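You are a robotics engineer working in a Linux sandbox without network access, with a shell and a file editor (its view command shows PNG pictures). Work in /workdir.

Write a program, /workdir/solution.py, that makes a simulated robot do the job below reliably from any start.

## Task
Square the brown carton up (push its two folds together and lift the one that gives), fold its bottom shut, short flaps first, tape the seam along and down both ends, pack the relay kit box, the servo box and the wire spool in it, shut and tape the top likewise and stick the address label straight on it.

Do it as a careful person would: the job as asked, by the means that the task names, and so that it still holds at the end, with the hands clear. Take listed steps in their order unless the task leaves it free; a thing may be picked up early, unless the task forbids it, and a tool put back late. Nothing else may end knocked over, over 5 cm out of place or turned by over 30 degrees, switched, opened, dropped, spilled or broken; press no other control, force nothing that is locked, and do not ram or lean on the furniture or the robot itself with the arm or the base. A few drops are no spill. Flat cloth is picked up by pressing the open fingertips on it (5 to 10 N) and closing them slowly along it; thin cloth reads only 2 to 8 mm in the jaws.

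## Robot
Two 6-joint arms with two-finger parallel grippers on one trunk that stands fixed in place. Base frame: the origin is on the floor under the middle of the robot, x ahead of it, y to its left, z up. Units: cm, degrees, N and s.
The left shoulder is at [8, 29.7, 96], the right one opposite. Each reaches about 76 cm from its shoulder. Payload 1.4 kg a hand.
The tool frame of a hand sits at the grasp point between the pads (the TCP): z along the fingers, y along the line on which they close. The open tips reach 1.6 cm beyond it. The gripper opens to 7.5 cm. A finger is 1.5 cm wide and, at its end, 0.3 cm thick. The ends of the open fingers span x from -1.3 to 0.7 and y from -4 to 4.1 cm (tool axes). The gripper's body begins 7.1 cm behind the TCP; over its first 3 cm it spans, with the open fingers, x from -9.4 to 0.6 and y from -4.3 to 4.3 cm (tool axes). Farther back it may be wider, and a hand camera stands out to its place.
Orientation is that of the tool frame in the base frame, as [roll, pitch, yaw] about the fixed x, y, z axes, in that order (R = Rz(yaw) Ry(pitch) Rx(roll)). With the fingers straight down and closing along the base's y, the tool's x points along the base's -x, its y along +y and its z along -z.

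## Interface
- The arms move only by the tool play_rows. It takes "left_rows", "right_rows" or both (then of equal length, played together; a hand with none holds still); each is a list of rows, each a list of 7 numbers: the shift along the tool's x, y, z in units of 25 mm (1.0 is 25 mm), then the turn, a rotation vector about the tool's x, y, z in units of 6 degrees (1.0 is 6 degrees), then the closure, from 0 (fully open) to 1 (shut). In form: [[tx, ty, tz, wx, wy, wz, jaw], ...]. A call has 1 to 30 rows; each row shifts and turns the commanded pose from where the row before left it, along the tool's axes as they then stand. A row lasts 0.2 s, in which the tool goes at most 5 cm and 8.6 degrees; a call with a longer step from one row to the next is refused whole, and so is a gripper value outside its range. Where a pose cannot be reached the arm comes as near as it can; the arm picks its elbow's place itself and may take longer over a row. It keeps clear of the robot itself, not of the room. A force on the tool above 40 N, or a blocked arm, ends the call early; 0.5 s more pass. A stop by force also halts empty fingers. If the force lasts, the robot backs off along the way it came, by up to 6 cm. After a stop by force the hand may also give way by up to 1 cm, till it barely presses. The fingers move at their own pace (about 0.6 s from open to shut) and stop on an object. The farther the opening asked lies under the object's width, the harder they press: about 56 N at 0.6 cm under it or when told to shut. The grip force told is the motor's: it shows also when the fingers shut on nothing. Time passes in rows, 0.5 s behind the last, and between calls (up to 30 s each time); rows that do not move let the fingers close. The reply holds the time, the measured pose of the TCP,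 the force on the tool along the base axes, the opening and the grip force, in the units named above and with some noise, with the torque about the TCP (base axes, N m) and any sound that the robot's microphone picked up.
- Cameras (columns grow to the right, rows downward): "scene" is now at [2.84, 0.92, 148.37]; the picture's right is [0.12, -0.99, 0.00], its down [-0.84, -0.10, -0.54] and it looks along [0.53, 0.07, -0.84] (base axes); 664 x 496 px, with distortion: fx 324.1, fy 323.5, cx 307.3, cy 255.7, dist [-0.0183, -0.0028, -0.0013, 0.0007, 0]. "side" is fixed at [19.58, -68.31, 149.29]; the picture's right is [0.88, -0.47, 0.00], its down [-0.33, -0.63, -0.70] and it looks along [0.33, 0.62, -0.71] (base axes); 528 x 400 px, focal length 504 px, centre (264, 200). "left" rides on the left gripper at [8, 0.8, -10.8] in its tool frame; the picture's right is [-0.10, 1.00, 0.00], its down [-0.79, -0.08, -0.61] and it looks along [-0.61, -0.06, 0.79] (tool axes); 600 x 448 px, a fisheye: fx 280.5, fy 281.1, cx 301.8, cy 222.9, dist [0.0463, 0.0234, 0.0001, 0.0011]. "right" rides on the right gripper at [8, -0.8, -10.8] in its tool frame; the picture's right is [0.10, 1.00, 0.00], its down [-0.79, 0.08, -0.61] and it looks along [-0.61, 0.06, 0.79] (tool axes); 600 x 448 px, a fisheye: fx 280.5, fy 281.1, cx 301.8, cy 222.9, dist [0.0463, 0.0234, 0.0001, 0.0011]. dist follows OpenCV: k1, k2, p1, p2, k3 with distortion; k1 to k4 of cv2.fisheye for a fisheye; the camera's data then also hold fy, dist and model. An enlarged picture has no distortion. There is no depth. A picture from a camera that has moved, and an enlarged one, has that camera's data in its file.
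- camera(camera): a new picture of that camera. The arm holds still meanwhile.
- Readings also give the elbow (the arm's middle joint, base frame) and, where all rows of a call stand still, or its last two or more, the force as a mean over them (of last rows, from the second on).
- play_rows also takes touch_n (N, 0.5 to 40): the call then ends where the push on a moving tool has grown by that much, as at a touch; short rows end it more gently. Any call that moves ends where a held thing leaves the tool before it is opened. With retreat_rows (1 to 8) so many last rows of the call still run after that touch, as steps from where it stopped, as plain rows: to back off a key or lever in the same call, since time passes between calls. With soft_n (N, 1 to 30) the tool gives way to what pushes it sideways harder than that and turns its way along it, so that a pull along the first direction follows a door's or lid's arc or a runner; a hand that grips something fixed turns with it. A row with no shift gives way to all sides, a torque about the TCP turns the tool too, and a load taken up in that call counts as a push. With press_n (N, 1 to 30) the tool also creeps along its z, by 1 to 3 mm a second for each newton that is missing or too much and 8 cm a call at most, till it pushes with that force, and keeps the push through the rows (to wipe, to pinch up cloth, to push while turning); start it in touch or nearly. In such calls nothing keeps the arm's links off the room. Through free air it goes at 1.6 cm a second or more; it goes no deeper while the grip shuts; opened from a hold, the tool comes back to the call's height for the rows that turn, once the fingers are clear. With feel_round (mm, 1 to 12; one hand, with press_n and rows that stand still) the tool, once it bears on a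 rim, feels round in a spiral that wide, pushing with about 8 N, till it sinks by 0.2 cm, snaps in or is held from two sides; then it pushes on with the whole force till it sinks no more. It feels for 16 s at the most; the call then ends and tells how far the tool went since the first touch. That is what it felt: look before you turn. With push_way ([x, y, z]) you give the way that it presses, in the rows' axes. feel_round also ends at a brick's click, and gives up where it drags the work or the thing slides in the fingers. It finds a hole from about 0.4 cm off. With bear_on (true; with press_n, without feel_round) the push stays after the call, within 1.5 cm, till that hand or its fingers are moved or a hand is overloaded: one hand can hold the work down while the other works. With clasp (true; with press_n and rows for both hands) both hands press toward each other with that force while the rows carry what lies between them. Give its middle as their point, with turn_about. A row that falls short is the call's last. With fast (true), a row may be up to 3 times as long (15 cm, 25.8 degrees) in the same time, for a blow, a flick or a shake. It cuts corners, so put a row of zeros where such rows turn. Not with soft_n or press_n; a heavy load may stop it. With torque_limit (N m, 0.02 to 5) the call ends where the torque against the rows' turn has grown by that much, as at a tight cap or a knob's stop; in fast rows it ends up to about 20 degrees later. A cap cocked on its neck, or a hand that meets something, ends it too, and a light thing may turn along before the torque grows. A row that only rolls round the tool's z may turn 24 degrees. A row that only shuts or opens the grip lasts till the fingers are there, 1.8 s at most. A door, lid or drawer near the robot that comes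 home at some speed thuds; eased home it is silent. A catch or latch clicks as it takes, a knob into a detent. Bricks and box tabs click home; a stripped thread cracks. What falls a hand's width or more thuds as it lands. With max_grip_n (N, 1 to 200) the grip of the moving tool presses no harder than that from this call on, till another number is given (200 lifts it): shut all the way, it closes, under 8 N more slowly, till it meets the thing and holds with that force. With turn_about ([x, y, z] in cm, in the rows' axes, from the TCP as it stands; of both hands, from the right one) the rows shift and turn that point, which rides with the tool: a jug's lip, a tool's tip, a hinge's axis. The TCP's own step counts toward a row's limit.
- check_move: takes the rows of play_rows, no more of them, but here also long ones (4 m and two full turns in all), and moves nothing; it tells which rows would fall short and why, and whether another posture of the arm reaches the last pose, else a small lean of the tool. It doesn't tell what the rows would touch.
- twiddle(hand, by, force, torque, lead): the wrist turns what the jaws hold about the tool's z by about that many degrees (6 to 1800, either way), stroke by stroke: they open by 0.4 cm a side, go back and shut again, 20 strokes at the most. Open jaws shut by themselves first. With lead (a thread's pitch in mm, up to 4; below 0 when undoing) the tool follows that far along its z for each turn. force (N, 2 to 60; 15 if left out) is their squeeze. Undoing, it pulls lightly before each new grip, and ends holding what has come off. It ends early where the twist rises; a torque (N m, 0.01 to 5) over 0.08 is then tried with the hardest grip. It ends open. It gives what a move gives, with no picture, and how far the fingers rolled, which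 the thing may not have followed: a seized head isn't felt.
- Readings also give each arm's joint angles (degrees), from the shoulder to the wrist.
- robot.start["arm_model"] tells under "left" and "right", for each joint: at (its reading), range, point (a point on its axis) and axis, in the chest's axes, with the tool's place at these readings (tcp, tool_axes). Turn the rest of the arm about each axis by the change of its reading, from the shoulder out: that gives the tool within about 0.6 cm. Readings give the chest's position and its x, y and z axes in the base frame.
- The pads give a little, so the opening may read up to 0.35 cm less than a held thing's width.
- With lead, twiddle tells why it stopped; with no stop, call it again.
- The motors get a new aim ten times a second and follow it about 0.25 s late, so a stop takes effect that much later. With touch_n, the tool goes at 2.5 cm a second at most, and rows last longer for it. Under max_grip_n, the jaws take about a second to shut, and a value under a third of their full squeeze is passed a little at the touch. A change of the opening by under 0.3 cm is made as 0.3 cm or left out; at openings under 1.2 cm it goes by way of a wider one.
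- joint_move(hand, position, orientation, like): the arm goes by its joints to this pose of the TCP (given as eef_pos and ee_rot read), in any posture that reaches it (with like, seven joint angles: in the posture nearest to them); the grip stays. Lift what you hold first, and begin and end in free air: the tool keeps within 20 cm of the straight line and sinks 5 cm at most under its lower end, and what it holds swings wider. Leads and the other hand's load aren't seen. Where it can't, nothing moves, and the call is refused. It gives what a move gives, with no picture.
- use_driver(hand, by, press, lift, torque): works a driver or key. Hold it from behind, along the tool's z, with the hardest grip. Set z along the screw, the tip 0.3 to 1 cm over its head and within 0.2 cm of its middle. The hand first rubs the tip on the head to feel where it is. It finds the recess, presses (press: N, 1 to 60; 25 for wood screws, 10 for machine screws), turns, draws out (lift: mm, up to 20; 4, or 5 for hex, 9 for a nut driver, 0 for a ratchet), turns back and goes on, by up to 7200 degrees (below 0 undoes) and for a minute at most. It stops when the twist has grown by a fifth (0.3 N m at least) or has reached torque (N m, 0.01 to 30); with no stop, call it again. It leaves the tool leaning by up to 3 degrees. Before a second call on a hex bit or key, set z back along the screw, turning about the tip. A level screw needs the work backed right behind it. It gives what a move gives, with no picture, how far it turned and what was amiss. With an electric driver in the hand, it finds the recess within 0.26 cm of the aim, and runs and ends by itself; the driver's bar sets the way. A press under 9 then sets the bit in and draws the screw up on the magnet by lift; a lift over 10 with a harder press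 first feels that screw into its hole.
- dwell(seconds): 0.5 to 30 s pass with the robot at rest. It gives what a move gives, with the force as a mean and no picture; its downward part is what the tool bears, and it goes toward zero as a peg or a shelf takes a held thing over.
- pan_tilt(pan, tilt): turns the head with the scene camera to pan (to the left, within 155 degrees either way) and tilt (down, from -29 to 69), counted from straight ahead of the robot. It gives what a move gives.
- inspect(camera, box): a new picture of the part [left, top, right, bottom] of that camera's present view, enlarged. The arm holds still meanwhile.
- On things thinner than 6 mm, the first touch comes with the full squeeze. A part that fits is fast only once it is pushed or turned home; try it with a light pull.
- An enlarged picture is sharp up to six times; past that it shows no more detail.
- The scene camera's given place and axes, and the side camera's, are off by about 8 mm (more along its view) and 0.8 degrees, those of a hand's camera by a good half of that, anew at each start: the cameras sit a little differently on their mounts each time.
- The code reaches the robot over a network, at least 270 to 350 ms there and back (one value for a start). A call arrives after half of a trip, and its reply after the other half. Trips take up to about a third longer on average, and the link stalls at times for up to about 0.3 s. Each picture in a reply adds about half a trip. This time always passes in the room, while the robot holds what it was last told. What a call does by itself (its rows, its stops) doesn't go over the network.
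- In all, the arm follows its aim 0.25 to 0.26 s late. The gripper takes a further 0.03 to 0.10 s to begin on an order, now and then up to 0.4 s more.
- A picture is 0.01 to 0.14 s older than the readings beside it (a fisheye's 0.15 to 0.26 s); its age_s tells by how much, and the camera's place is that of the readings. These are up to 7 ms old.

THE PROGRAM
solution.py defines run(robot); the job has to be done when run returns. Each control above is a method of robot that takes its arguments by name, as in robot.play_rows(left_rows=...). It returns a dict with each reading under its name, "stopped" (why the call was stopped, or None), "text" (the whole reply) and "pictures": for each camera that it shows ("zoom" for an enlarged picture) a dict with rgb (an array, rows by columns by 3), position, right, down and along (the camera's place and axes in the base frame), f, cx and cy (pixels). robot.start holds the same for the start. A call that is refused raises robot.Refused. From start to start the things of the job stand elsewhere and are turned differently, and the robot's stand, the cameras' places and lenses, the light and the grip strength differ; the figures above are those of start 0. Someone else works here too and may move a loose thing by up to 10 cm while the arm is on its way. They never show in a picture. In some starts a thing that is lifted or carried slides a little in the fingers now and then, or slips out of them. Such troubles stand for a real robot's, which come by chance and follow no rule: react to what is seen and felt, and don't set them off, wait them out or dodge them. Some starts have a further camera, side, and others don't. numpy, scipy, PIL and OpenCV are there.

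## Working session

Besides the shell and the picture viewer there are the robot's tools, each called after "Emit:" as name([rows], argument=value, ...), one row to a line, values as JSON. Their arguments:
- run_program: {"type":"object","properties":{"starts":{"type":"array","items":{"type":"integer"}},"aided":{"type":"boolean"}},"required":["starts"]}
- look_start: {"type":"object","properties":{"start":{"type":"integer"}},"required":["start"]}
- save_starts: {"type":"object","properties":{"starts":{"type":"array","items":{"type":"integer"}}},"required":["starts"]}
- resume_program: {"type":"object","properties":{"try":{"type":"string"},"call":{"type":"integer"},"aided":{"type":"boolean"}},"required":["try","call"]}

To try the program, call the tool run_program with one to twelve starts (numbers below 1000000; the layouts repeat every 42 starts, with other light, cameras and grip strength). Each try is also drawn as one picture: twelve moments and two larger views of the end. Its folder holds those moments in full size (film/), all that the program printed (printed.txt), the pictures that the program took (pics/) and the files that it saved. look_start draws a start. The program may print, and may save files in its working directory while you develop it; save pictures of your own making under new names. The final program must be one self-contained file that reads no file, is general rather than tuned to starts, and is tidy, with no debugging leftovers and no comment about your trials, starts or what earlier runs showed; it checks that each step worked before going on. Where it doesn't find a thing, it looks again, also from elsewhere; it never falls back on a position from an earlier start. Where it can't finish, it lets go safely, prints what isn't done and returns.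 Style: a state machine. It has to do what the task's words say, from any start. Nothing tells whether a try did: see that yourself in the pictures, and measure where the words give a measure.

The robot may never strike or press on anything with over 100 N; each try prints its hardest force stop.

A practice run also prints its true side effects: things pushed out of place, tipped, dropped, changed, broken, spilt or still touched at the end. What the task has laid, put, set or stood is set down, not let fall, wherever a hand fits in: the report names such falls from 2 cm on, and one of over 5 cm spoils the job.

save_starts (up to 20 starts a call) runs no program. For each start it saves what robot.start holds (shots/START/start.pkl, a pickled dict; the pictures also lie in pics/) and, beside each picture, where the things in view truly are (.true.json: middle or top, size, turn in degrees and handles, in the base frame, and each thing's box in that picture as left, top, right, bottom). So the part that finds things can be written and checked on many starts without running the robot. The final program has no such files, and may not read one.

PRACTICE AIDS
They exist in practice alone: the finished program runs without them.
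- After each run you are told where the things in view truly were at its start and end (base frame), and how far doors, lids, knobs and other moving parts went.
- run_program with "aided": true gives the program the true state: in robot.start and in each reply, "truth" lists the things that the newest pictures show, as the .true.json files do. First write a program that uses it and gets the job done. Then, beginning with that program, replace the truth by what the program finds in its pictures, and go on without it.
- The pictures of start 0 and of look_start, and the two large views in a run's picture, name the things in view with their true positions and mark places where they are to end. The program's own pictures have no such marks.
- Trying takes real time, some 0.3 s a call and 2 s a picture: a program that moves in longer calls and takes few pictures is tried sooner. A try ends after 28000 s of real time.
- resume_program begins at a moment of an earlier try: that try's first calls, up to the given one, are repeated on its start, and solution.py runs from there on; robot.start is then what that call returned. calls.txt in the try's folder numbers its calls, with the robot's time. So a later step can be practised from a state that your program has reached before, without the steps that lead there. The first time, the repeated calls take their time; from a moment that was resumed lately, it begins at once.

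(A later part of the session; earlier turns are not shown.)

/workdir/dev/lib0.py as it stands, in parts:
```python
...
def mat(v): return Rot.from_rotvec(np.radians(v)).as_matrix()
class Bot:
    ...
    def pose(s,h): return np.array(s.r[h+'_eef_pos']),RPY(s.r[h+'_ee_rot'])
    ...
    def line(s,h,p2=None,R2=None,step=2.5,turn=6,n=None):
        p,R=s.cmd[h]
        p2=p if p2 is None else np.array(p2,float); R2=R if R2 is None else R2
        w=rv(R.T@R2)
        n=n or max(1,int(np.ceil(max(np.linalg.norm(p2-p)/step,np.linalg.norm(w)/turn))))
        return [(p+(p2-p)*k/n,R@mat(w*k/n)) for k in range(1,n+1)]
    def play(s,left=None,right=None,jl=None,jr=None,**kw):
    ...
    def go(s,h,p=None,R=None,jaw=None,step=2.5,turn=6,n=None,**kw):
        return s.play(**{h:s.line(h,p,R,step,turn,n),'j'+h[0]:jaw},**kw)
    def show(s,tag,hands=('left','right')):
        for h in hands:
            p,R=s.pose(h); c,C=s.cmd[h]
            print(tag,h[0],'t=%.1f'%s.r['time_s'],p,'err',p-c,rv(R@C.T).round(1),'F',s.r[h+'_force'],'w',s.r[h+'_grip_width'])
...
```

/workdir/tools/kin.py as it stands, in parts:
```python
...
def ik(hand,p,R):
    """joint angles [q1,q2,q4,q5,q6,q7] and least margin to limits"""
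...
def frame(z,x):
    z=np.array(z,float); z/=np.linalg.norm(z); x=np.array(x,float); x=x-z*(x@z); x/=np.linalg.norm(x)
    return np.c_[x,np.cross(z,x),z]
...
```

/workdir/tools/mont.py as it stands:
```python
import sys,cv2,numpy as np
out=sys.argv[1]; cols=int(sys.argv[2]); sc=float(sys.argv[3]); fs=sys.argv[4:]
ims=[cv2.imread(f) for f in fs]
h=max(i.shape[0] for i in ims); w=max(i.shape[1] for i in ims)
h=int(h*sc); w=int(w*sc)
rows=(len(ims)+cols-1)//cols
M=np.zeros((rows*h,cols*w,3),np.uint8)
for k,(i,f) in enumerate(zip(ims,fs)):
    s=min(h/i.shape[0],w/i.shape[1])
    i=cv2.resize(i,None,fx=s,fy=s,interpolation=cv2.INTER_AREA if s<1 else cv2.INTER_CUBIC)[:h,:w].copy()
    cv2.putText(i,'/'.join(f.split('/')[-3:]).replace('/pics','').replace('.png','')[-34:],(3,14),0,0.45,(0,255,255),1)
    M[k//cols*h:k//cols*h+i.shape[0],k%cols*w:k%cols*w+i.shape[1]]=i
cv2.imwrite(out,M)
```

View /workdir/view/m.png

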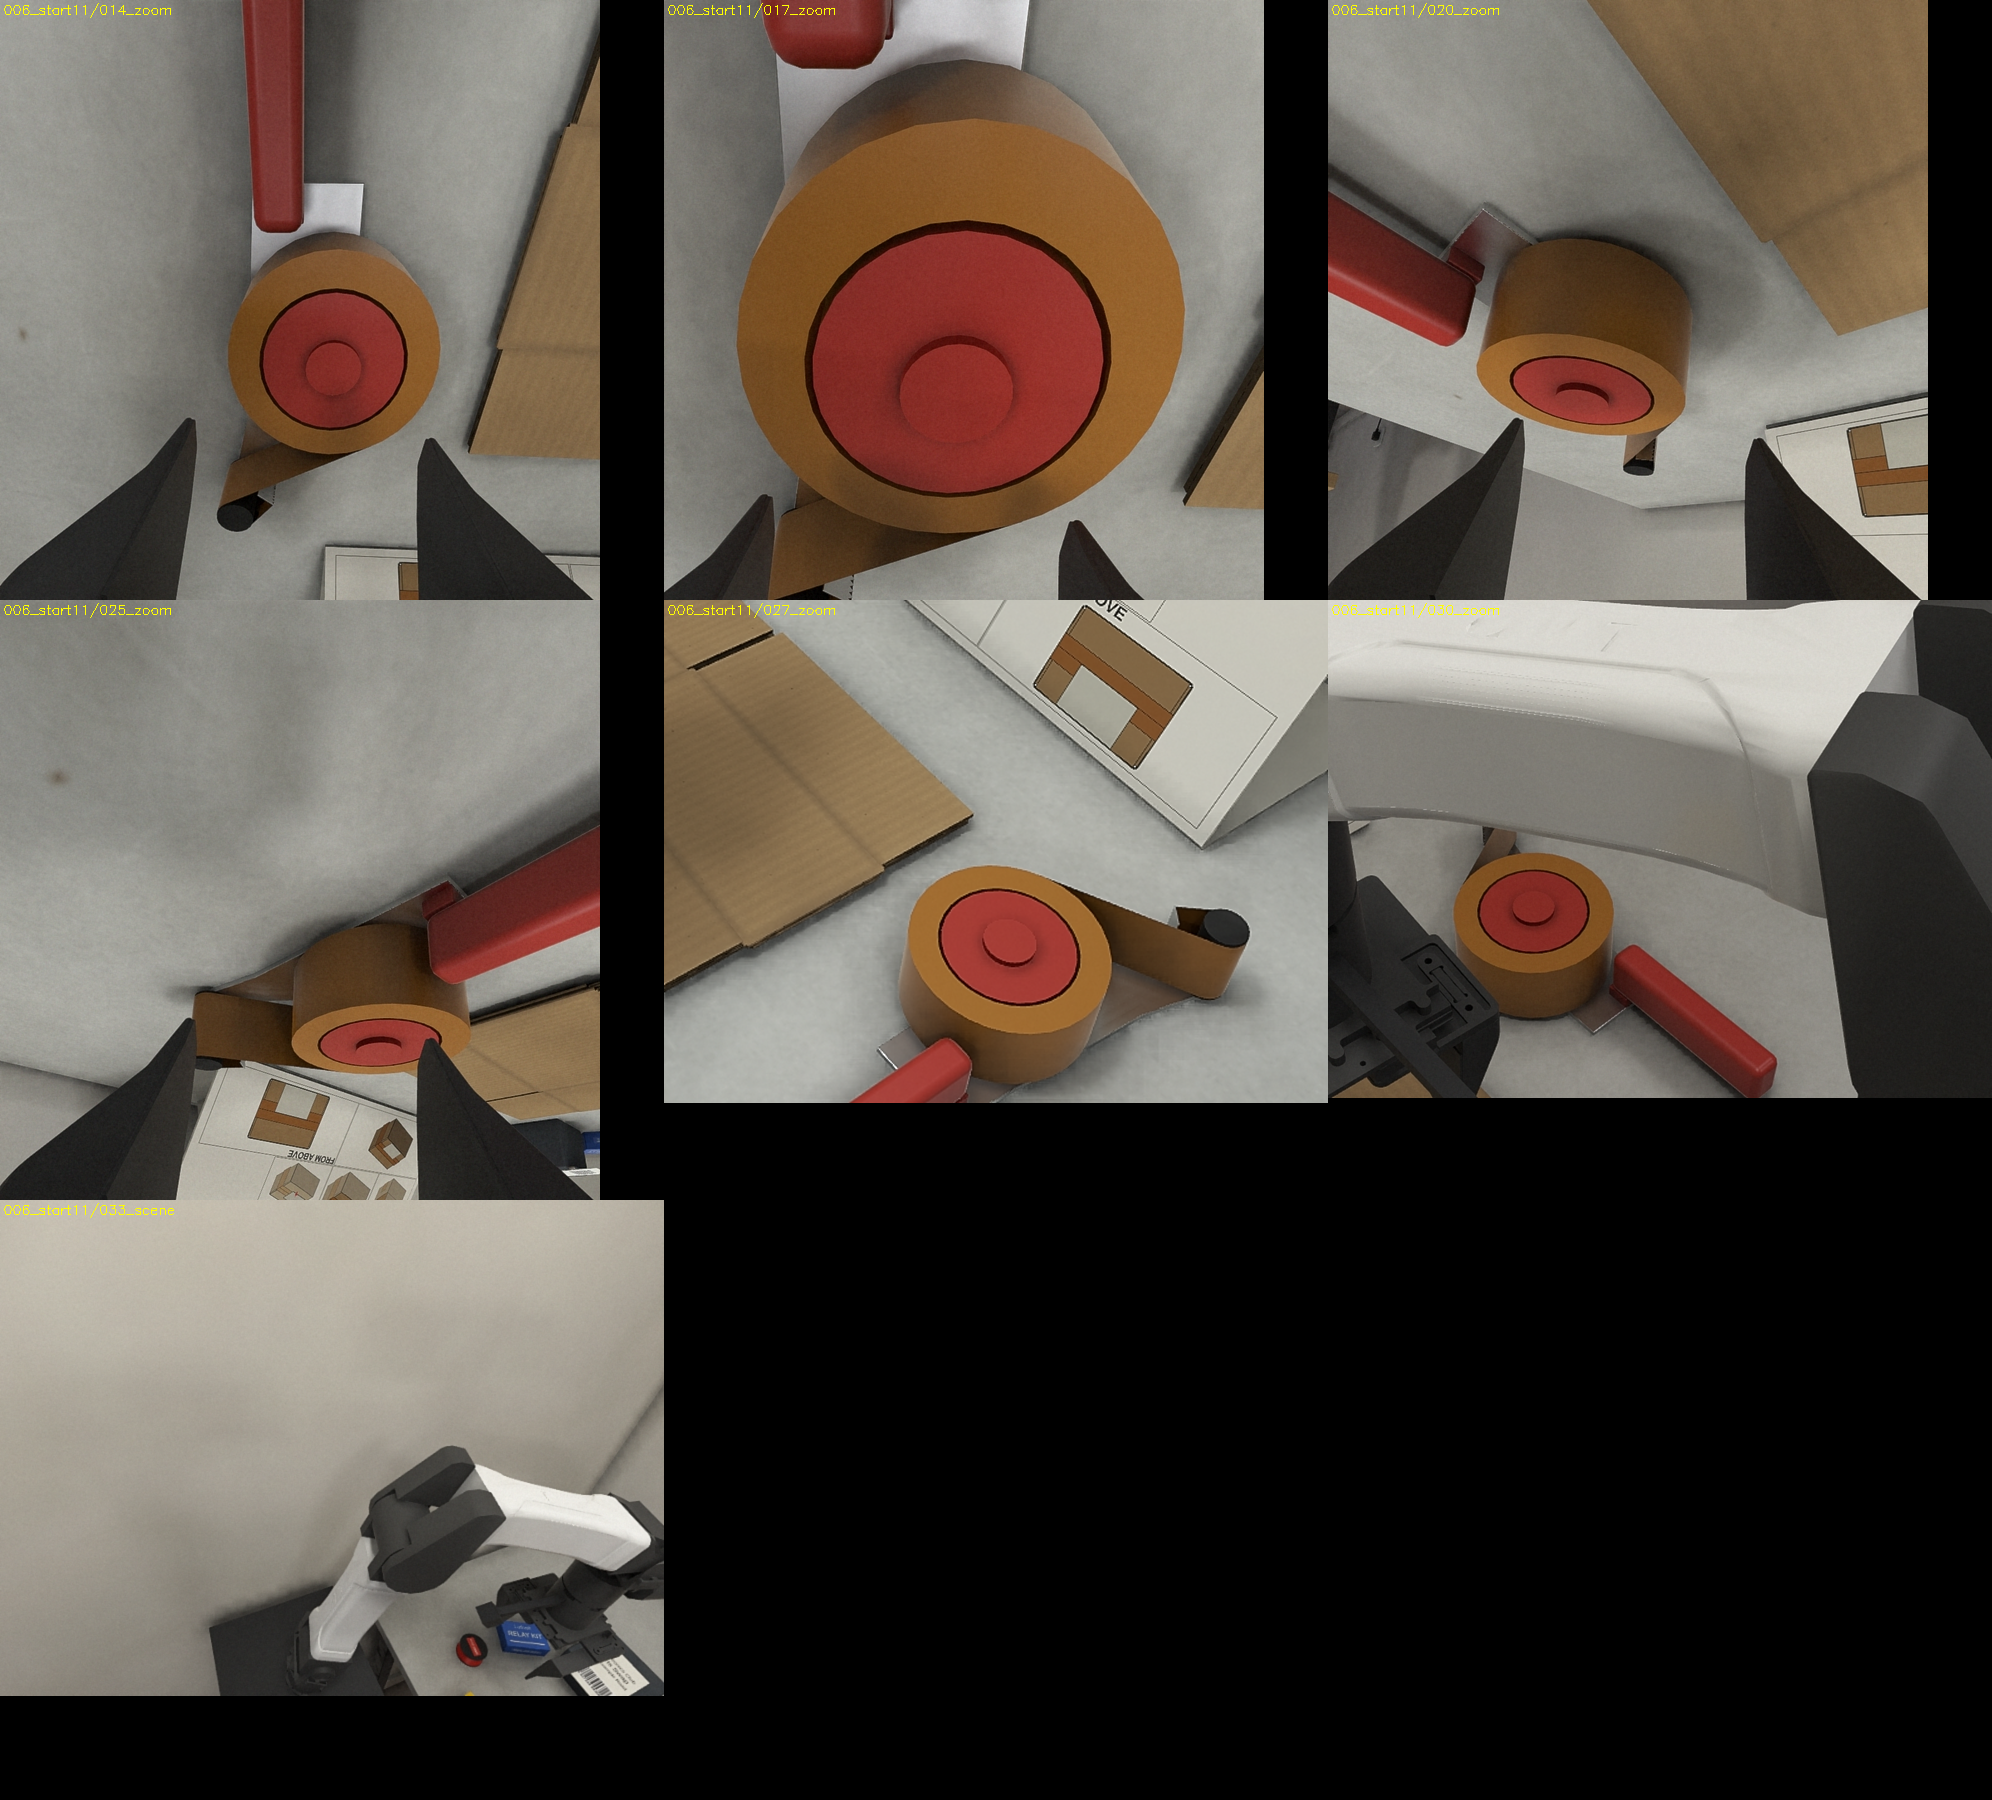

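```bash
cd /workdir && cat > tools/cam.py <<'E'
import numpy as np, cv2, json
def load(f):
    c=json.load(open(f[:-4]+'.json')); c['rgb']=cv2.imread(f)[:,:,::-1].copy()
    return c
def axes(c): return np.array([c['right'],c['down'],c['along']],float)
def project(c,P):
    P=np.asarray(P,float); v=(P-np.array(c['position']))@axes(c).T
    x,y,z=v[...,0],v[...,1],v[...,2]; m=c.get('model')
    if m=='fisheye':
        r=np.hypot(x,y); t=np.arctan2(r,z); k=c['dist']; t2=t*t
        s=t*(1+t2*(k[0]+t2*(k[1]+t2*(k[2]+t2*k[3]))))/np.maximum(r,1e-9); a,b=x*s,y*s
    else:
        z=np.maximum(z,1e-3); a,b=x/z,y/z
        if m=='radial':
            k1,k2,p1,p2,k3=c['dist']; r2=np.minimum(a*a+b*b,4); s=1+r2*(k1+r2*(k2+r2*k3))
            a,b=a*s+2*p1*a*b+p2*(r2+2*a*a),b*s+p1*(r2+2*b*b)+2*p2*a*b
    return np.stack([c['f']*a+c['cx'],c.get('fy',c['f'])*b+c['cy']],-1)
def rays(c,uv):
    uv=np.asarray(uv,float); a=(uv[...,0]-c['cx'])/c['f']; b=(uv[...,1]-c['cy'])/c.get('fy',c['f']); m=c.get('model')
    if m=='fisheye':
        d=np.hypot(a,b); t=d.copy(); k=c['dist']
        for _ in range(12):
            t2=t*t; t=0.5*t+0.5*d/(1+t2*(k[0]+t2*(k[1]+t2*(k[2]+t2*k[3]))))
        s=np.sin(t)/np.maximum(d,1e-9); v=np.stack([a*s,b*s,np.cos(t)],-1)
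    else:
        x,y=a,b
        if m=='radial':
            k1,k2,p1,p2,k3=c['dist']
            for _ in range(6):
                r2=x*x+y*y; s=1+r2*(k1+r2*(k2+r2*k3))
                x,y=(a-2*p1*x*y-p2*(r2+2*x*x))/s,(b-p1*(r2+2*y*y)-2*p2*x*y)/s
        v=np.stack([x,y,np.ones_like(x)],-1)
    v=v@axes(c); return v/np.linalg.norm(v,axis=-1,keepdims=True)
def onplane(c,uv,z):
    d=rays(c,uv); o=np.array(c['position']); return o+d*((z-o[2])/d[...,2])[...,None]
def ortho(c,z,x0,x1,y0,y1,ppc=20,grid=True):
    xs=np.arange(x1,x0,-1/ppc); ys=np.arange(y1,y0,-1/ppc)
    X,Y=np.meshgrid(xs,ys,indexing='ij'); uv=project(c,np.stack([X,Y,np.full_like(X,z)],-1)).astype(np.float32)
    im=cv2.remap(c['rgb'],uv[...,0],uv[...,1],cv2.INTER_LINEAR)[:,:,::-1].copy()
    if grid:
        g=grid if grid>1 else 2
        for x in range(int(np.ceil(x0/g))*g,int(x1)+1,g):
            r=int((x1-x)*ppc); cv2.putText(im,str(x),(0,r+4),0,0.35,(0,255,255),1)
            for y in range(int(np.ceil(y0/g))*g,int(y1)+1,g): cv2.circle(im,(int((y1-y)*ppc),r),1,(255,255,0),-1)
        for y in range(int(np.ceil(y0/g))*g,int(y1)+1,g): cv2.putText(im,str(y),(int((y1-y)*ppc)-8,10),0,0.35,(0,255,255),1)
    return im
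E
cat > /tmp/a.py <<'E'
import sys; sys.path.insert(0,'/workdir/tools')
from cam import *
ims=[]
for f,z in (('runs/006_start11/pics/014_zoom.png',79.6),('runs/006_start11/pics/027_zoom.png',79.6),('runs/005_start11/pics/011_zoom.png',79.6),('runs/005_start11/pics/011_zoom.png',78.6)):
    ims.append(ortho(load(f),z,28,66,-53,-37,26))
cv2.imwrite('view/m.png',np.hstack(ims))
E
python3 /tmp/a.py
```

```text
(no output)
```

View /workdir/view/m.png

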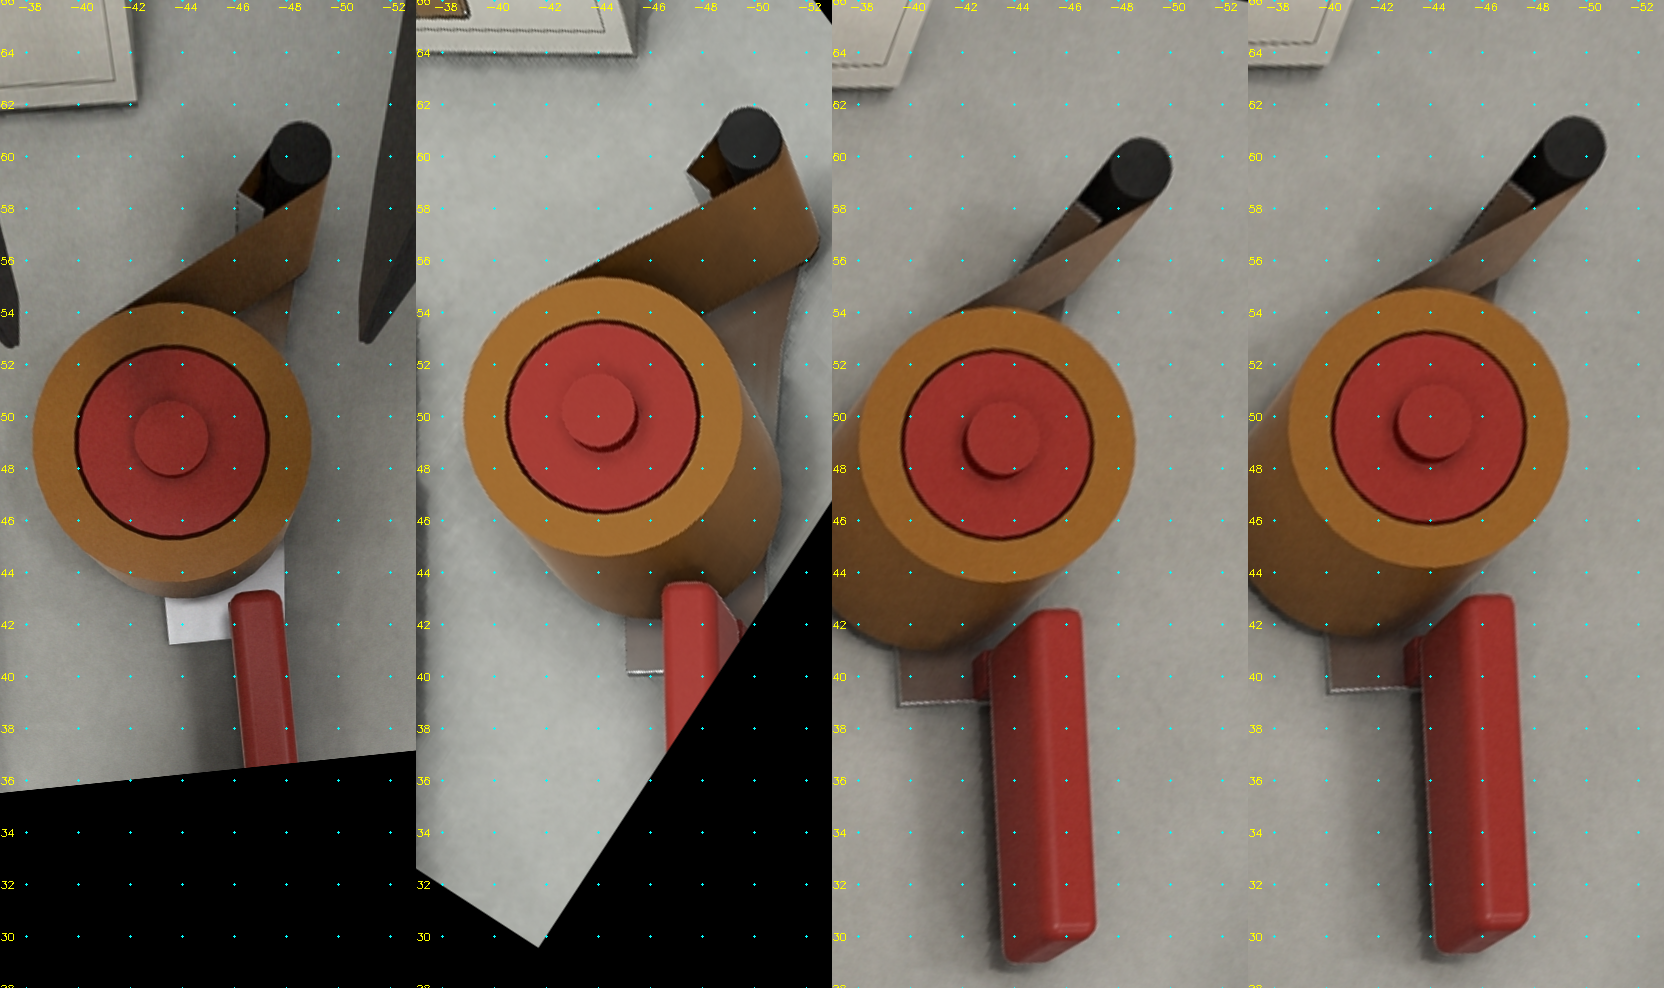

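```bash
cd /workdir && cat > solution.py <<'E'
import sys; sys.path.insert(0,'/workdir/dev')
from lib0 import *
def run(robot):
    b=Bot(robot)
    b.go('left',[25,30,100])
    out=[]
    def shot():
        b.go('right',n=2); b.show('s',['right'])
        r=robot.camera(camera='scene'); c=r['pictures']['scene']
        from cam import project
        p,R=b.pose('right'); uv=project(c,p-R[:,2]*9-R[:,0]*1)
        r=robot.inspect(camera='scene',box=[int(uv[0]-130),int(uv[1]-100),int(uv[0]+130),int(uv[1]+100)])
        out.append((r['pictures']['zoom'],p,R))
    r=robot.pan_tilt(pan=-15,tilt=50)
    cam=np.array([3.6,-1.7,149.4]); P=np.array([45,0,100.]); v=P-cam; v/=np.linalg.norm(v)
    z=np.cross([0,0,1],v); z/=np.linalg.norm(z)
    z=np.array([.5,.8,.35]); z=z-v*(z@v); z/=np.linalg.norm(z)
    for x in (np.cross(v,z),v):
        R=frame(z,x); print(ik('right',P,R), ik('right',P,frame(z,-x)))
    R=frame(z,v); b.go('right',P+[-5,-10,0],frame([.6,.5,-.6],[0,0,-1])); b.go('right',P,R); shot()
    b.go('right',jaw=1,n=4); shot()
    x=np.cross(v,z); x=x if ik('right',P,frame(z,x))[1]>ik('right',P,frame(z,-x))[1] else -x
    b.go('right',P,frame(z,x)); shot()
    pickle.dump(out,open('hand.pkl','wb'))
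E
```

```text
(no output)
```

Emit:
run_program(starts=[11], aided=true)

```text
start 11: the program ran to its end; ended at 24 s after 15 calls; force stops 0; side effects: none; picture: runs/007_start11/film.png
truly, at the start (base frame, cm): brown carton middle [44.5, -8.5, 74.2], turned -90.0 degrees; relay kit box middle [50.6, 24.2, 75.5], turned -28.0 degrees; brown carton inside top [40.0, -8.5, 81.8], turned -90.0 degrees; servo box middle [30.6, 17.1, 75.7], turned 8.0 degrees; wire spool middle [39.3, 26.0, 75.6], turned 77.0 degrees; address label middle [55.5, 12.5, 81.5], turned -90.0 degrees; brown carton left bottom flap middle [36.0, -5.5, 74.8], turned to 0.0 degrees (shut 90.0, open 0.0); brown carton front bottom flap middle [35.6, -8.5, 74.2], turned to 0.0 degrees (shut 90.0, open 0.0); brown carton left wall middle [44.5, -5.5, 74.8], turned to 2.0 degrees (shut 90.0, open 0.0); brown carton back bottom flap middle [35.6, -23.5, 75.1], turned to 0.0 degrees (shut 90.0, open 0.0); brown carton right bottom flap middle [36.0, -26.5, 74.4], turned to -0.0 degrees (shut 90.0, open 0.0); brown carton back wall middle [44.5, -23.5, 75.1], turned to 178.0 degrees (shut 90.0, open 0.0); brown carton left top flap middle [53.0, -5.5, 74.8], turned to 0.0 degrees (shut 90.0, open 0.0); brown carton right wall middle [44.5, -26.5, 74.4], turned to 2.0 degrees (shut 90.0, open 0.0); brown carton front top flap middle [53.4, -8.5, 74.2], turned to 0.0 degrees (shut 90.0, open 0.0); label feeder middle [58.1, 12.5, 77.7], turned -90.0 degrees
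truly, at the end (base frame, cm): brown carton middle [44.5, -8.5, 74.2], turned -90.0 degrees; relay kit box middle [50.6, 24.2, 75.5], turned -28.0 degrees; brown carton inside top [40.0, -8.5, 81.8], turned -90.0 degrees; servo box middle [30.6, 17.1, 75.7], turned 8.0 degrees; wire spool middle [39.3, 26.0, 75.6], turned 77.0 degrees; address label middle [55.5, 12.5, 81.5], turned -90.0 degrees; brown carton left wall middle [44.5, -5.5, 74.8], turned to 2.0 degrees (shut 90.0, open 0.0); brown carton left bottom flap middle [36.0, -5.5, 74.8], turned to 0.0 degrees (shut 90.0, open 0.0); brown carton left top flap middle [53.0, -5.5, 74.8], turned to 0.0 degrees (shut 90.0, open 0.0); brown carton front bottom flap middle [35.6, -8.5, 74.2], turned to 0.0 degrees (shut 90.0, open 0.0); brown carton front top flap middle [53.4, -8.5, 74.2], turned to 0.0 degrees (shut 90.0, open 0.0); label feeder middle [58.1, 12.5, 77.7], turned -90.0 degrees; brown carton back wall middle [44.5, -23.5, 75.1], turned to 178.0 degrees (shut 90.0, open 0.0); brown carton back bottom flap middle [35.6, -23.5, 75.1], turned to 0.0 degrees (shut 90.0, open 0.0); brown carton back top flap middle [53.4, -23.5, 75.1], turned to 0.0 degrees (shut 90.0, open 0.0); brown carton right wall middle [44.5, -26.5, 74.4], turned to 2.0 degrees (shut 90.0, open 0.0)
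truly, parts that move: brown carton left bottom flap turns from 90 (shut) to 0 (open) degrees: 0 at the start, 0 to 0 on the way, 0 at the end; brown carton front bottom flap turns from 90 (shut) to 0 (open) degrees: 0 at the start, 0 to 0 on the way, 0 at the end; brown carton left wall turns from 90 (shut) to 0 (open) degrees: 2 at the start, 2 to 2 on the way, 2 at the end; brown carton back bottom flap turns from 90 (shut) to 0 (open) degrees: 0 at the start, 0 to 0 on the way, 0 at the end; brown carton right bottom flap turns from 90 (shut) to 0 (open) degrees: -0 at the start, -0 to -0 on the way, -0 at the end; brown carton back wall turns from 90 (shut) to 0 (open) degrees: 178 at the start, 178 to 178 on the way, 178 at the end; brown carton left top flap turns from 90 (shut) to 0 (open) degrees: 0 at the start, 0 to 0 on the way, 0 at the end; brown carton right wall turns from 90 (shut) to 0 (open) degrees: 2 at the start, 2 to 2 on the way, 2 at the end
(array([  34.04,   51.54,  129.81, -117.69,   66.01, -111.69]), np.float64(-29.68607734486308)) (array([  22.4 ,   44.24,  125.78, -109.39,   55.71,   74.53]), np.float64(-21.390918076973293))
(array([  30.15,   37.37,  136.56, -111.11,   62.54,  -19.74]), np.float64(-23.107833048409233)) (array([  26.2 ,   56.86,  119.3 , -114.35,   59.04,  162.36]), np.float64(-44.36156804112423))
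s r t=11.1 [44.02 -2.07 99.82] err [-0.98 -2.07 -0.18] [-5.2 14.5 -5. ] F [-1.6, -1.2, 0.4] w 7.49
s r t=16.0 [44.03 -2.01 99.82] err [-0.97 -2.01 -0.18] [-5.2 14.1 -4.6] F [0.3, -1.0, 0.2] w 0.0
s r t=22.4 [ 44.17  -1.96 100.24] err [-0.83 -1.96  0.24] [-10.4   7.3  -7.6] F [-3.2, -0.7, 2.7] w 0.0
```

```bash
cd /workdir && cat > /tmp/a.py <<'E'
import sys,pickle; sys.path.insert(0,'/workdir/tools')
from cam import *
out=pickle.load(open('runs/007_start11/hand.pkl','rb'))
ims=[]
for (c,p,R),(ax,off) in zip(out,((1,-4),(1,-4),(0,0))):
    ppc=22
    a=np.arange(-14,14,1/ppc); z=np.arange(-30,5,1/ppc); Z,A=np.meshgrid(z,a,indexing='ij')
    P=p+Z[...,None]*R[:,2]+A[...,None]*R[:,ax]+off*R[:,1-ax]
    print(R.T@(np.array(c['position'])-p))
    uv=project(c,P).astype(np.float32); im=cv2.remap(c['rgb'],uv[...,0],uv[...,1],cv2.INTER_LINEAR)[:,:,::-1]
    im=(255*(im/255.)**0.6).astype(np.uint8).copy()
    for zz in range(-30,5,2):
        cv2.putText(im,str(zz),(0,int((zz+30)*ppc)+4),0,.35,(0,255,255),1)
        for aa in range(-14,14,2): cv2.circle(im,(int((aa+14)*ppc),int((zz+30)*ppc)),1,(0,0,255) if aa*zz==0 else (255,255,0),-1)
    for aa in range(-14,14,2): cv2.putText(im,str(aa),(int((aa+14)*ppc)-6,10),0,.35,(0,255,255),1)
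    ims.append(im)
cv2.imwrite('view/m.png',np.hstack(ims))
E
python3 /tmp/a.py
```

```text
[-61.88811253   8.12428857 -14.34275295]
[-62.00587691   8.01497598 -13.91810292]
[ -1.52649513  62.05166568 -14.82740365]
```

View /workdir/view/m.png

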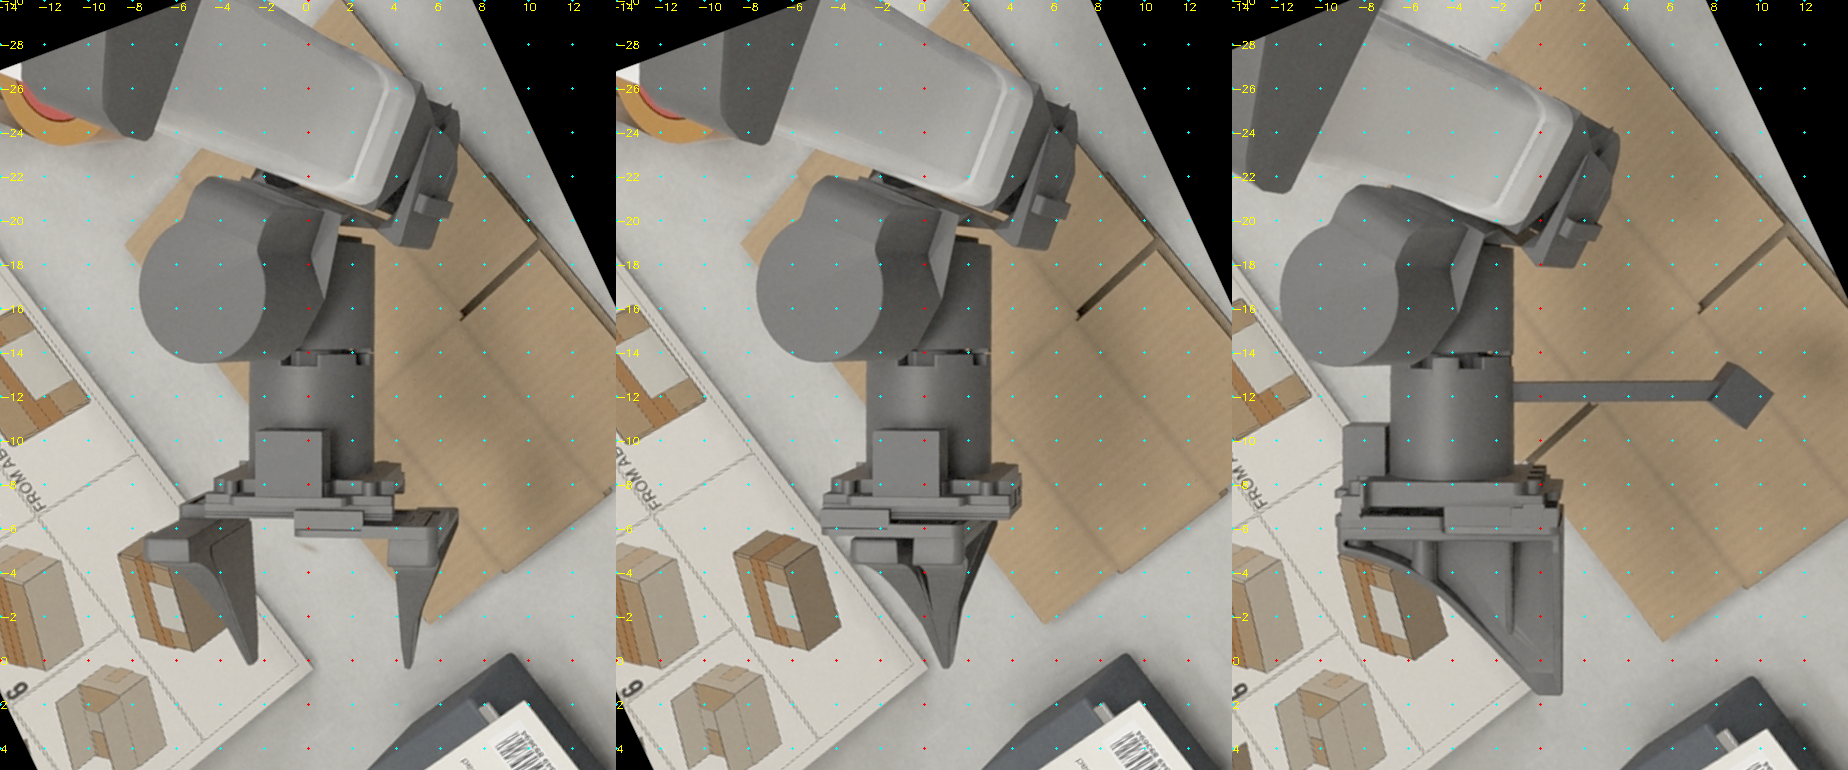

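```bash
cd /workdir && cat >> dev/lib0.py <<'E'
def margin(h,path):
    return round(min(float(ik(h,p,R)[1]) for p,R in path),1)
def truth(b,tag,cams=('scene',),full=False):
    T={}
    for c in cams:
        r=b.robot.camera(camera=c)
        for t in r.get('truth',[]): T[t['name']]=t
    s=tag+' t=%.0f '%r['time_s']
    for n,t in T.items():
        if 'now' in t: s+=' %s:%.0f'%(''.join(w[0] for w in n.split()[2:]),t['now'])
    c=T.get('brown carton')
    if c: s+=' C %s yaw %s tilt %s'%(c['centre'],c['yaw'],c['tilt'])
    known=('brown carton','relay','servo','wire','address','label f','leaflet','red tape gun')
    for n,t in T.items():
        if not n.startswith(known) or (full and n.startswith(full)): s+='\n     '+str({k:v for k,v in t.items() if k!='box'})
    print(s); return T
E
cat > /tmp/a.py <<'E'
import sys; sys.path.insert(0,'/workdir/dev')
from lib0 import *
for lean in (0,.2,.4,.6):
  for p in (45,55):
    c,s=np.cos(np.radians(p)),np.sin(np.radians(p))
    Rr=frame([lean,c,-s],[-1,0,0]); Rl=frame([lean,-c,-s],[-1,0,0])
    print(lean,p,'R',[ik('right',[44.5,-19-15*np.cos(t),75+15*np.sin(t)],Rr)[1].round() for t in np.radians([0,45,90,135])],'L',ik('left',[44.5,3,75],Rl))
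E
python3 /tmp/a.py
```

```text
0 45 R [np.float64(23.0), np.float64(16.0), np.float64(27.0), np.float64(44.0)] L (array([19.56, 57.08, 87.75, 16.66, 48.22, 26.68]), np.float64(46.21726918765926))
0 55 R [np.float64(31.0), np.float64(22.0), np.float64(26.0), np.float64(44.0)] L (array([22.15, 56.47, 83.23, 25.51, 57.91, 26.42]), np.float64(55.90967746917126))
0.2 45 R [np.float64(42.0), np.float64(37.0), np.float64(44.0), np.float64(49.0)] L (array([ 20.59,  50.25, 103.93,  -5.83,  54.54,  35.64]), np.float64(52.54137394797303))
0.2 55 R [np.float64(51.0), np.float64(41.0), np.float64(46.0), np.float64(59.0)] L (array([23.44, 48.75, 99.67,  4.89, 64.02, 33.28]), np.float64(62.02444322295389))
0.4 45 R [np.float64(39.0), np.float64(40.0), np.float64(46.0), np.float64(55.0)] L (array([ 22.29,  46.76, 115.56, -24.39,  62.19,  42.29]), np.float64(59.44487171364065))
0.4 55 R [np.float64(49.0), np.float64(51.0), np.float64(57.0), np.float64(62.0)] L (array([ 25.29,  44.31, 111.75, -12.59,  71.17,  38.51]), np.float64(63.24639246554926))
0.6 45 R [np.float64(38.0), np.float64(40.0), np.float64(50.0), np.float64(48.0)] L (array([ 24.43,  45.79, 123.49, -39.15,  70.17,  46.81]), np.float64(48.85490189153012))
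0.6 55 R [np.float64(48.0), np.float64(51.0), np.float64(53.0), np.float64(52.0)] L (array([ 27.46,  42.52, 120.23, -26.96,  78.51,  42.12]), np.float64(54.7708983591009))
```

```bash
cd /workdir && cat > solution.py <<'E'
import sys; sys.path.insert(0,'/workdir/dev')
from lib0 import *
import time
def run(robot):
    b=Bot(robot); t0=time.time()
    robot.pan_tilt(pan=-15,tilt=58)
    c,s=np.cos(np.radians(52)),np.sin(np.radians(52))
    Rr=frame([0,c,-s],[-1,0,0]); Rl=frame([0,-c,-s],[-1,0,0])
    W=3.5
    # tip of the lower finger -> TCP
    tr=-(Rr[:,2]*1.6-Rr[:,1]*(W/2+.15)*np.sign(Rr[2,1])); tl=-Rl[:,2]*1.6
    b.play(b.line('left',[44.5,5,85],Rl),b.line('right',[44.5,-36,85],Rr),1,1-W/7.5)
    b.play(b.line('left',[44.5,3.5,75.5]+tl,step=1.5),b.line('right',[44.5,-35.5,75.5]+tr,step=1.5)); b.show('low')
    for k in range(4):
        b.play(b.line('left',b.cmd['left'][0]-[0,0,.45]),b.line('right',b.cmd['right'][0]-[0,0,.45])); b.show('dn')
    truth(b,'down')
    for k in range(5):
        b.play(b.line('left',b.cmd['left'][0]-[0,.3,0],n=2),b.line('right',b.cmd['right'][0]+[0,.6,0],n=2)); b.show('in')
    truth(b,'in',('scene','side'))
    print(time.time()-t0)
E
```

```text
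(no output)
```

Emit:
run_program(starts=[11], aided=true)

```text
start 11: the program crashed; ended at 13 s after 8 calls; force stops 1, the hardest at 40 N; side effects: post label feed is still touched; post gun is still touched; picture: runs/008_start11/film.png
truly, at the start (base frame, cm): brown carton middle [44.5, -8.5, 74.2], turned -90.0 degrees; relay kit box middle [50.6, 24.2, 75.5], turned -28.0 degrees; brown carton inside top [40.0, -8.5, 81.8], turned -90.0 degrees; servo box middle [30.6, 17.1, 75.7], turned 8.0 degrees; wire spool middle [39.3, 26.0, 75.6], turned 77.0 degrees; address label middle [55.5, 12.5, 81.5], turned -90.0 degrees; brown carton left bottom flap middle [36.0, -5.5, 74.8], turned to 0.0 degrees (shut 90.0, open 0.0); brown carton front bottom flap middle [35.6, -8.5, 74.2], turned to 0.0 degrees (shut 90.0, open 0.0); brown carton left wall middle [44.5, -5.5, 74.8], turned to 2.0 degrees (shut 90.0, open 0.0); brown carton back bottom flap middle [35.6, -23.5, 75.1], turned to 0.0 degrees (shut 90.0, open 0.0); brown carton right bottom flap middle [36.0, -26.5, 74.4], turned to -0.0 degrees (shut 90.0, open 0.0); brown carton back wall middle [44.5, -23.5, 75.1], turned to 178.0 degrees (shut 90.0, open 0.0); brown carton left top flap middle [53.0, -5.5, 74.8], turned to 0.0 degrees (shut 90.0, open 0.0); brown carton right wall middle [44.5, -26.5, 74.4], turned to 2.0 degrees (shut 90.0, open 0.0); brown carton front top flap middle [53.4, -8.5, 74.2], turned to 0.0 degrees (shut 90.0, open 0.0); label feeder middle [58.1, 12.5, 77.7], turned -90.0 degrees
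truly, at the end (base frame, cm): brown carton middle [44.5, -8.5, 74.2], turned -90.0 degrees; relay kit box middle [50.6, 24.2, 75.5], turned -28.0 degrees; brown carton inside top [40.0, -8.5, 81.8], turned -90.0 degrees; servo box middle [30.6, 17.1, 75.7], turned 8.0 degrees; wire spool middle [39.3, 26.0, 75.6], turned 77.0 degrees; address label middle [55.5, 12.5, 81.5], turned -90.0 degrees; brown carton right wall middle [44.5, -26.5, 74.4], turned to 2.0 degrees (shut 90.0, open 0.0); brown carton left wall middle [44.5, -5.5, 74.8], turned to 2.0 degrees (shut 90.0, open 0.0); red tape gun middle [45.8, -44.6, 77.2], turned 2.0 degrees; brown carton back wall middle [44.5, -23.5, 75.1], turned to 178.0 degrees (shut 90.0, open 0.0); brown carton right bottom flap middle [36.0, -26.5, 74.4], turned to -0.0 degrees (shut 90.0, open 0.0); brown carton right top flap middle [53.0, -26.5, 74.4], turned to -0.0 degrees (shut 90.0, open 0.0); brown carton left top flap middle [53.0, -5.5, 74.8], turned to 0.0 degrees (shut 90.0, open 0.0); brown carton left bottom flap middle [36.0, -5.5, 74.8], turned to 0.0 degrees (shut 90.0, open 0.0); brown carton back bottom flap middle [35.6, -23.5, 75.1], turned to 0.0 degrees (shut 90.0, open 0.0); brown carton back top flap middle [53.4, -23.5, 75.1], turned to 0.0 degrees (shut 90.0, open 0.0)
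truly, parts that move: brown carton left bottom flap turns from 90 (shut) to 0 (open) degrees: 0 at the start, 0 to 0 on the way, 0 at the end; brown carton front bottom flap turns from 90 (shut) to 0 (open) degrees: 0 at the start, 0 to 0 on the way, 0 at the end; brown carton left wall turns from 90 (shut) to 0 (open) degrees: 2 at the start, 2 to 2 on the way, 2 at the end; brown carton back bottom flap turns from 90 (shut) to 0 (open) degrees: 0 at the start, 0 to 0 on the way, 0 at the end; brown carton right bottom flap turns from 90 (shut) to 0 (open) degrees: -0 at the start, -0 to -0 on the way, -0 at the end; brown carton back wall turns from 90 (shut) to 0 (open) degrees: 178 at the start, 178 to 178 on the way, 178 at the end; brown carton left top flap turns from 90 (shut) to 0 (open) degrees: 0 at the start, 0 to 0 on the way, 0 at the end; brown carton right wall turns from 90 (shut) to 0 (open) degrees: 2 at the start, 2 to 2 on the way, 2 at the end
low l t=7.2 [44.44  4.   79.06] err [-0.06 -0.49  2.3 ] [-3.7  0.2 -1. ] F [-7.9, 9.3, 29.6] w 0.0
low r t=7.2 [ 44.22 -34.56  78.9 ] err [-0.28  0.43  0.97] [ 1.4  0.9 -0. ] F [0.1, -0.9, 9.2] w 3.46
dn l t=8.3 [44.28  4.03 78.65] err [-0.22 -0.46  2.34] [-3.9  0.7 -1.1] F [-10.0, 9.6, 30.6] w 0.0
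dn r t=8.3 [ 44.27 -34.48  78.87] err [-0.23  0.51  1.39] [ 2.   0.8 -0.3] F [-0.1, -0.9, 13.6] w 3.46
STOP stopped in row 1 (left hand): the force on the tool passed its limit at 40 N (the readings are from after the stop); the commanded pose is now the measured one
dn l t=9.8 [44.42  3.67 79.67] err [0. 0. 0.] [0. 0. 0.] F [-8.4, 4.1, 13.2] w 0.0
dn r t=9.8 [ 44.13 -34.12  79.18] err [0. 0. 0.] [0. 0. 0.] F [-1.5, 0.6, 3.6] w 3.5
dn l t=11.0 [44.38  3.66 79.65] err [-0.04 -0.01  0.43] [-0.5  0.2 -0.2] F [-6.5, 4.3, 19.3] w 0.0
dn r t=11.0 [ 44.13 -34.13  79.09] err [ 0.   -0.01  0.36] [0. 0. 0.] F [-4.5, 1.4, 8.5] w 3.46
dn l t=12.1 [44.34  3.64 79.61] err [-0.08 -0.03  0.84] [-1.4  0.5 -0.4] F [-9.6, 7.9, 23.4] w 0.0
dn r t=12.1 [ 44.13 -34.01  78.98] err [0.   0.11 0.7 ] [ 0.6 -0.  -0.2] F [-4.5, 1.0, 12.3] w 3.46
Traceback (most recent call last):
  File "solution.py", line 16, in run
    truth(b,'down')
    ~~~~~^^^^^^^^^^
  File "/workdir/dev/lib0.py", line 55, in truth
    s=tag+' t=%.0f '%r['time_s']
                     ~^^^^^^^^^^
KeyError: 'time_s'
```

```bash
cd /workdir
cat > dev/coll.py <<'E'
import numpy as np
from kin import ik
def _hand():
    fing=[]
    for z,x0,t in ((1.6,-.6,.3),(.8,-1.3,.5),(0,-1.9,.7),(-1,-2.7,1.1),(-2,-3.5,1.5),(-3.2,-4.6,2.),(-4.3,-6.5,2.4),(-5,-9.1,2.7),(-6.5,-9.1,3.)):
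        for x in np.linspace(x0,.9,max(2,int((.9-x0)/1.5)+2)):
            fing+=[(x,0,z),(x,t,z)]
    body=[(x,y,z,0) for x in np.linspace(-9.3,1,5) for y in np.linspace(-4.4,4.4,5) for z in (-6,-8.8)]
    body+=[(-4.2,0,z,2.9) for z in (-10,-12.5,-15,-17.5)]+[(-7.7,0,-9.5,1.8)]
    body+=[(x,0,-12.2,.7) for x in (0,1.5,3,4.5,6)]+[(9,0,-12,1.9)]
    return np.array(fing),np.array(body,float)
FING,BODY=_hand()
def spheres(h,p,R,w):
    f=np.vstack([FING*[1,s,1]+[0,s*w/2,0] for s in (1,-1)])
    S=np.vstack([np.c_[f,np.zeros(len(f))],BODY]); S[:,:3]=S[:,:3]@R.T+p
    q,m=ik(h,p,R)
    if q is None: return S,m,None
    sg=1 if h=='left' else -1; yaw=-sg*np.radians(q[0]); er=np.array([np.cos(yaw),np.sin(yaw),0]); Z=np.array([0,0,1.]); et=np.cross(Z,er)
    sh=np.array([6,30*sg,96.])+2*er; a=np.radians(q[1]); el=sh+26.4*(np.sin(a)*er+np.cos(a)*Z)
    pit=np.radians(q[1]+q[2]+q[3]-90); u=np.cos(pit)*er-np.sin(pit)*Z; up=np.sin(pit)*er+np.cos(pit)*Z
    w6=p-4.4*R[:,0]-16.63*R[:,2]; w5=w6-7.4*u
    a=np.radians(q[1]+q[2]); f0=el+6*(-np.cos(a)*er+np.sin(a)*Z)
    L=[(*(w6+k*up),3.2) for k in (4,7)]+[(*(w5+k*et),3.3) for k in (-1.5,1.5)]+[(*(w5+4*u+5*up),3)]
    L+=[(*(f0+(w5-f0)*k),3.5) for k in np.linspace(0,.85,6)]+[(*(sh+(el-sh)*k),4.2) for k in np.linspace(0,1,6)]
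    return np.vstack([S,L]),m,q
def box(c,half,R=np.eye(3),round_=0): return (np.array(c,float),np.array(half,float),R,round_)
def dist(S,b):
    c,half,R,rd=b; d=np.abs((S[:,:3]-c)@R)-half
    if rd: d=np.c_[np.hypot(*np.maximum(d[:,:2]+rd,0).T)-rd,d[:,2]]
    return (np.linalg.norm(np.maximum(d,0),axis=1)+np.minimum(d.max(1),0)-S[:,3])
def Rz(a):
    c,s=np.cos(np.radians(a)),np.sin(np.radians(a)); return np.array([[c,-s,0],[s,c,0],[0,0,1]])
ENV11=dict(feeder=box([57.5,12.5,77.8],[7.2,6,3.8]),roll=box([49.1,-43.6,77],[5.3,5.3,3],round_=5.3),handle=box([36.6,-47.2,76.5],[6.3,1.1,2.5]),
 nose=box([57,-47,77],[4.5,3,2.8]),relay=box([50.6,24.2,75.5],[4.1,2.6,1.5],Rz(-28)),servo=box([30.6,17.1,75.7],[3.2,2.3,1.7],Rz(8)),spool=box([39.3,26,75.6],[2.6,2.6,1.6]),
 leaflet=box([80,-21,84],[10,21,10]),wall=box([40,70,100],[100,12,100]))
def clear(h,p,R,w,env,table=True):
    S,m,q=spheres(h,np.array(p,float),R,w)
    d={k:dist(S,b).min() for k,b in env.items()}
    if table:
        far=np.linalg.norm(S[:,:3]-p,axis=1)>5.5; d['table']=(S[far,2]-S[far,3]).min()-74
    k=min(d,key=d.get); return round(float(m),1),round(float(d[k]),1),k
E
cat > /tmp/a.py <<'E'
import sys; sys.path.insert(0,'/workdir/dev')
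from lib0 import *
from coll import *
def ori(d,p,lean,roll):
    c,s=np.cos(np.radians(p)),np.sin(np.radians(p))
    return frame([lean,d*c,-s],[-1,0,0])@mat([0,0,roll])
for h,d,y in (('right',1,-34.6),('left',-1,2.4)):
    res=[]
    for lean in (0,.2,.4,.6,.8):
      for p in (45,55,65,75):
        for roll in (0,-30,30):
          R=ori(d,p,lean,roll); W=3.5 if h=='right' else 0
          t=-(R[:,2]*1.6-R[:,1]*(W/2+.15)*np.sign(R[2,1]))
          res.append((clear(h,np.array([44.5,y,74.2])+t,R,W,ENV11),lean,p,roll))
    res=[r for r in res if r[0][0]>5 and r[0][1]>1]
    print(h,*sorted(res,key=lambda r:(r[2],-r[0][1]))[:14],sep='\n')
E
python3 /tmp/a.py
```

```text
right
((45.1, 1.9, 'roll'), 0.6, 65, -30)
((36.6, 1.8, 'table'), 0.8, 65, -30)
((56.2, 1.2, 'roll'), 0.4, 65, -30)
((53.6, 2.2, 'roll'), 0.4, 75, -30)
((62.5, 1.5, 'roll'), 0.2, 75, -30)
((39.1, 1.5, 'roll'), 0.8, 75, 0)
((47.6, 1.1, 'roll'), 0.6, 75, 0)
left
((47.8, 1.4, 'feeder'), 0.6, 45, 0)
((46.7, 2.1, 'table'), 0.8, 55, 0)
((53.7, 2.0, 'table'), 0.6, 55, 30)
((43.9, 1.7, 'table'), 0.8, 55, -30)
((52.6, 1.4, 'feeder'), 0.6, 55, 0)
((62.2, 1.3, 'feeder'), 0.4, 55, 30)
((47.0, 1.2, 'feeder'), 0.6, 55, -30)
((59.6, 3.4, 'table'), 0.6, 65, 30)
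((51.2, 2.9, 'table'), 0.8, 65, 0)
((47.8, 2.5, 'table'), 0.8, 65, -30)
((68.6, 2.0, 'feeder'), 0.4, 65, 30)
((57.6, 1.7, 'feeder'), 0.6, 65, 0)
((50.3, 1.7, 'feeder'), 0.6, 65, -30)
((53.5, 1.6, 'table'), 0.8, 65, 30)
```

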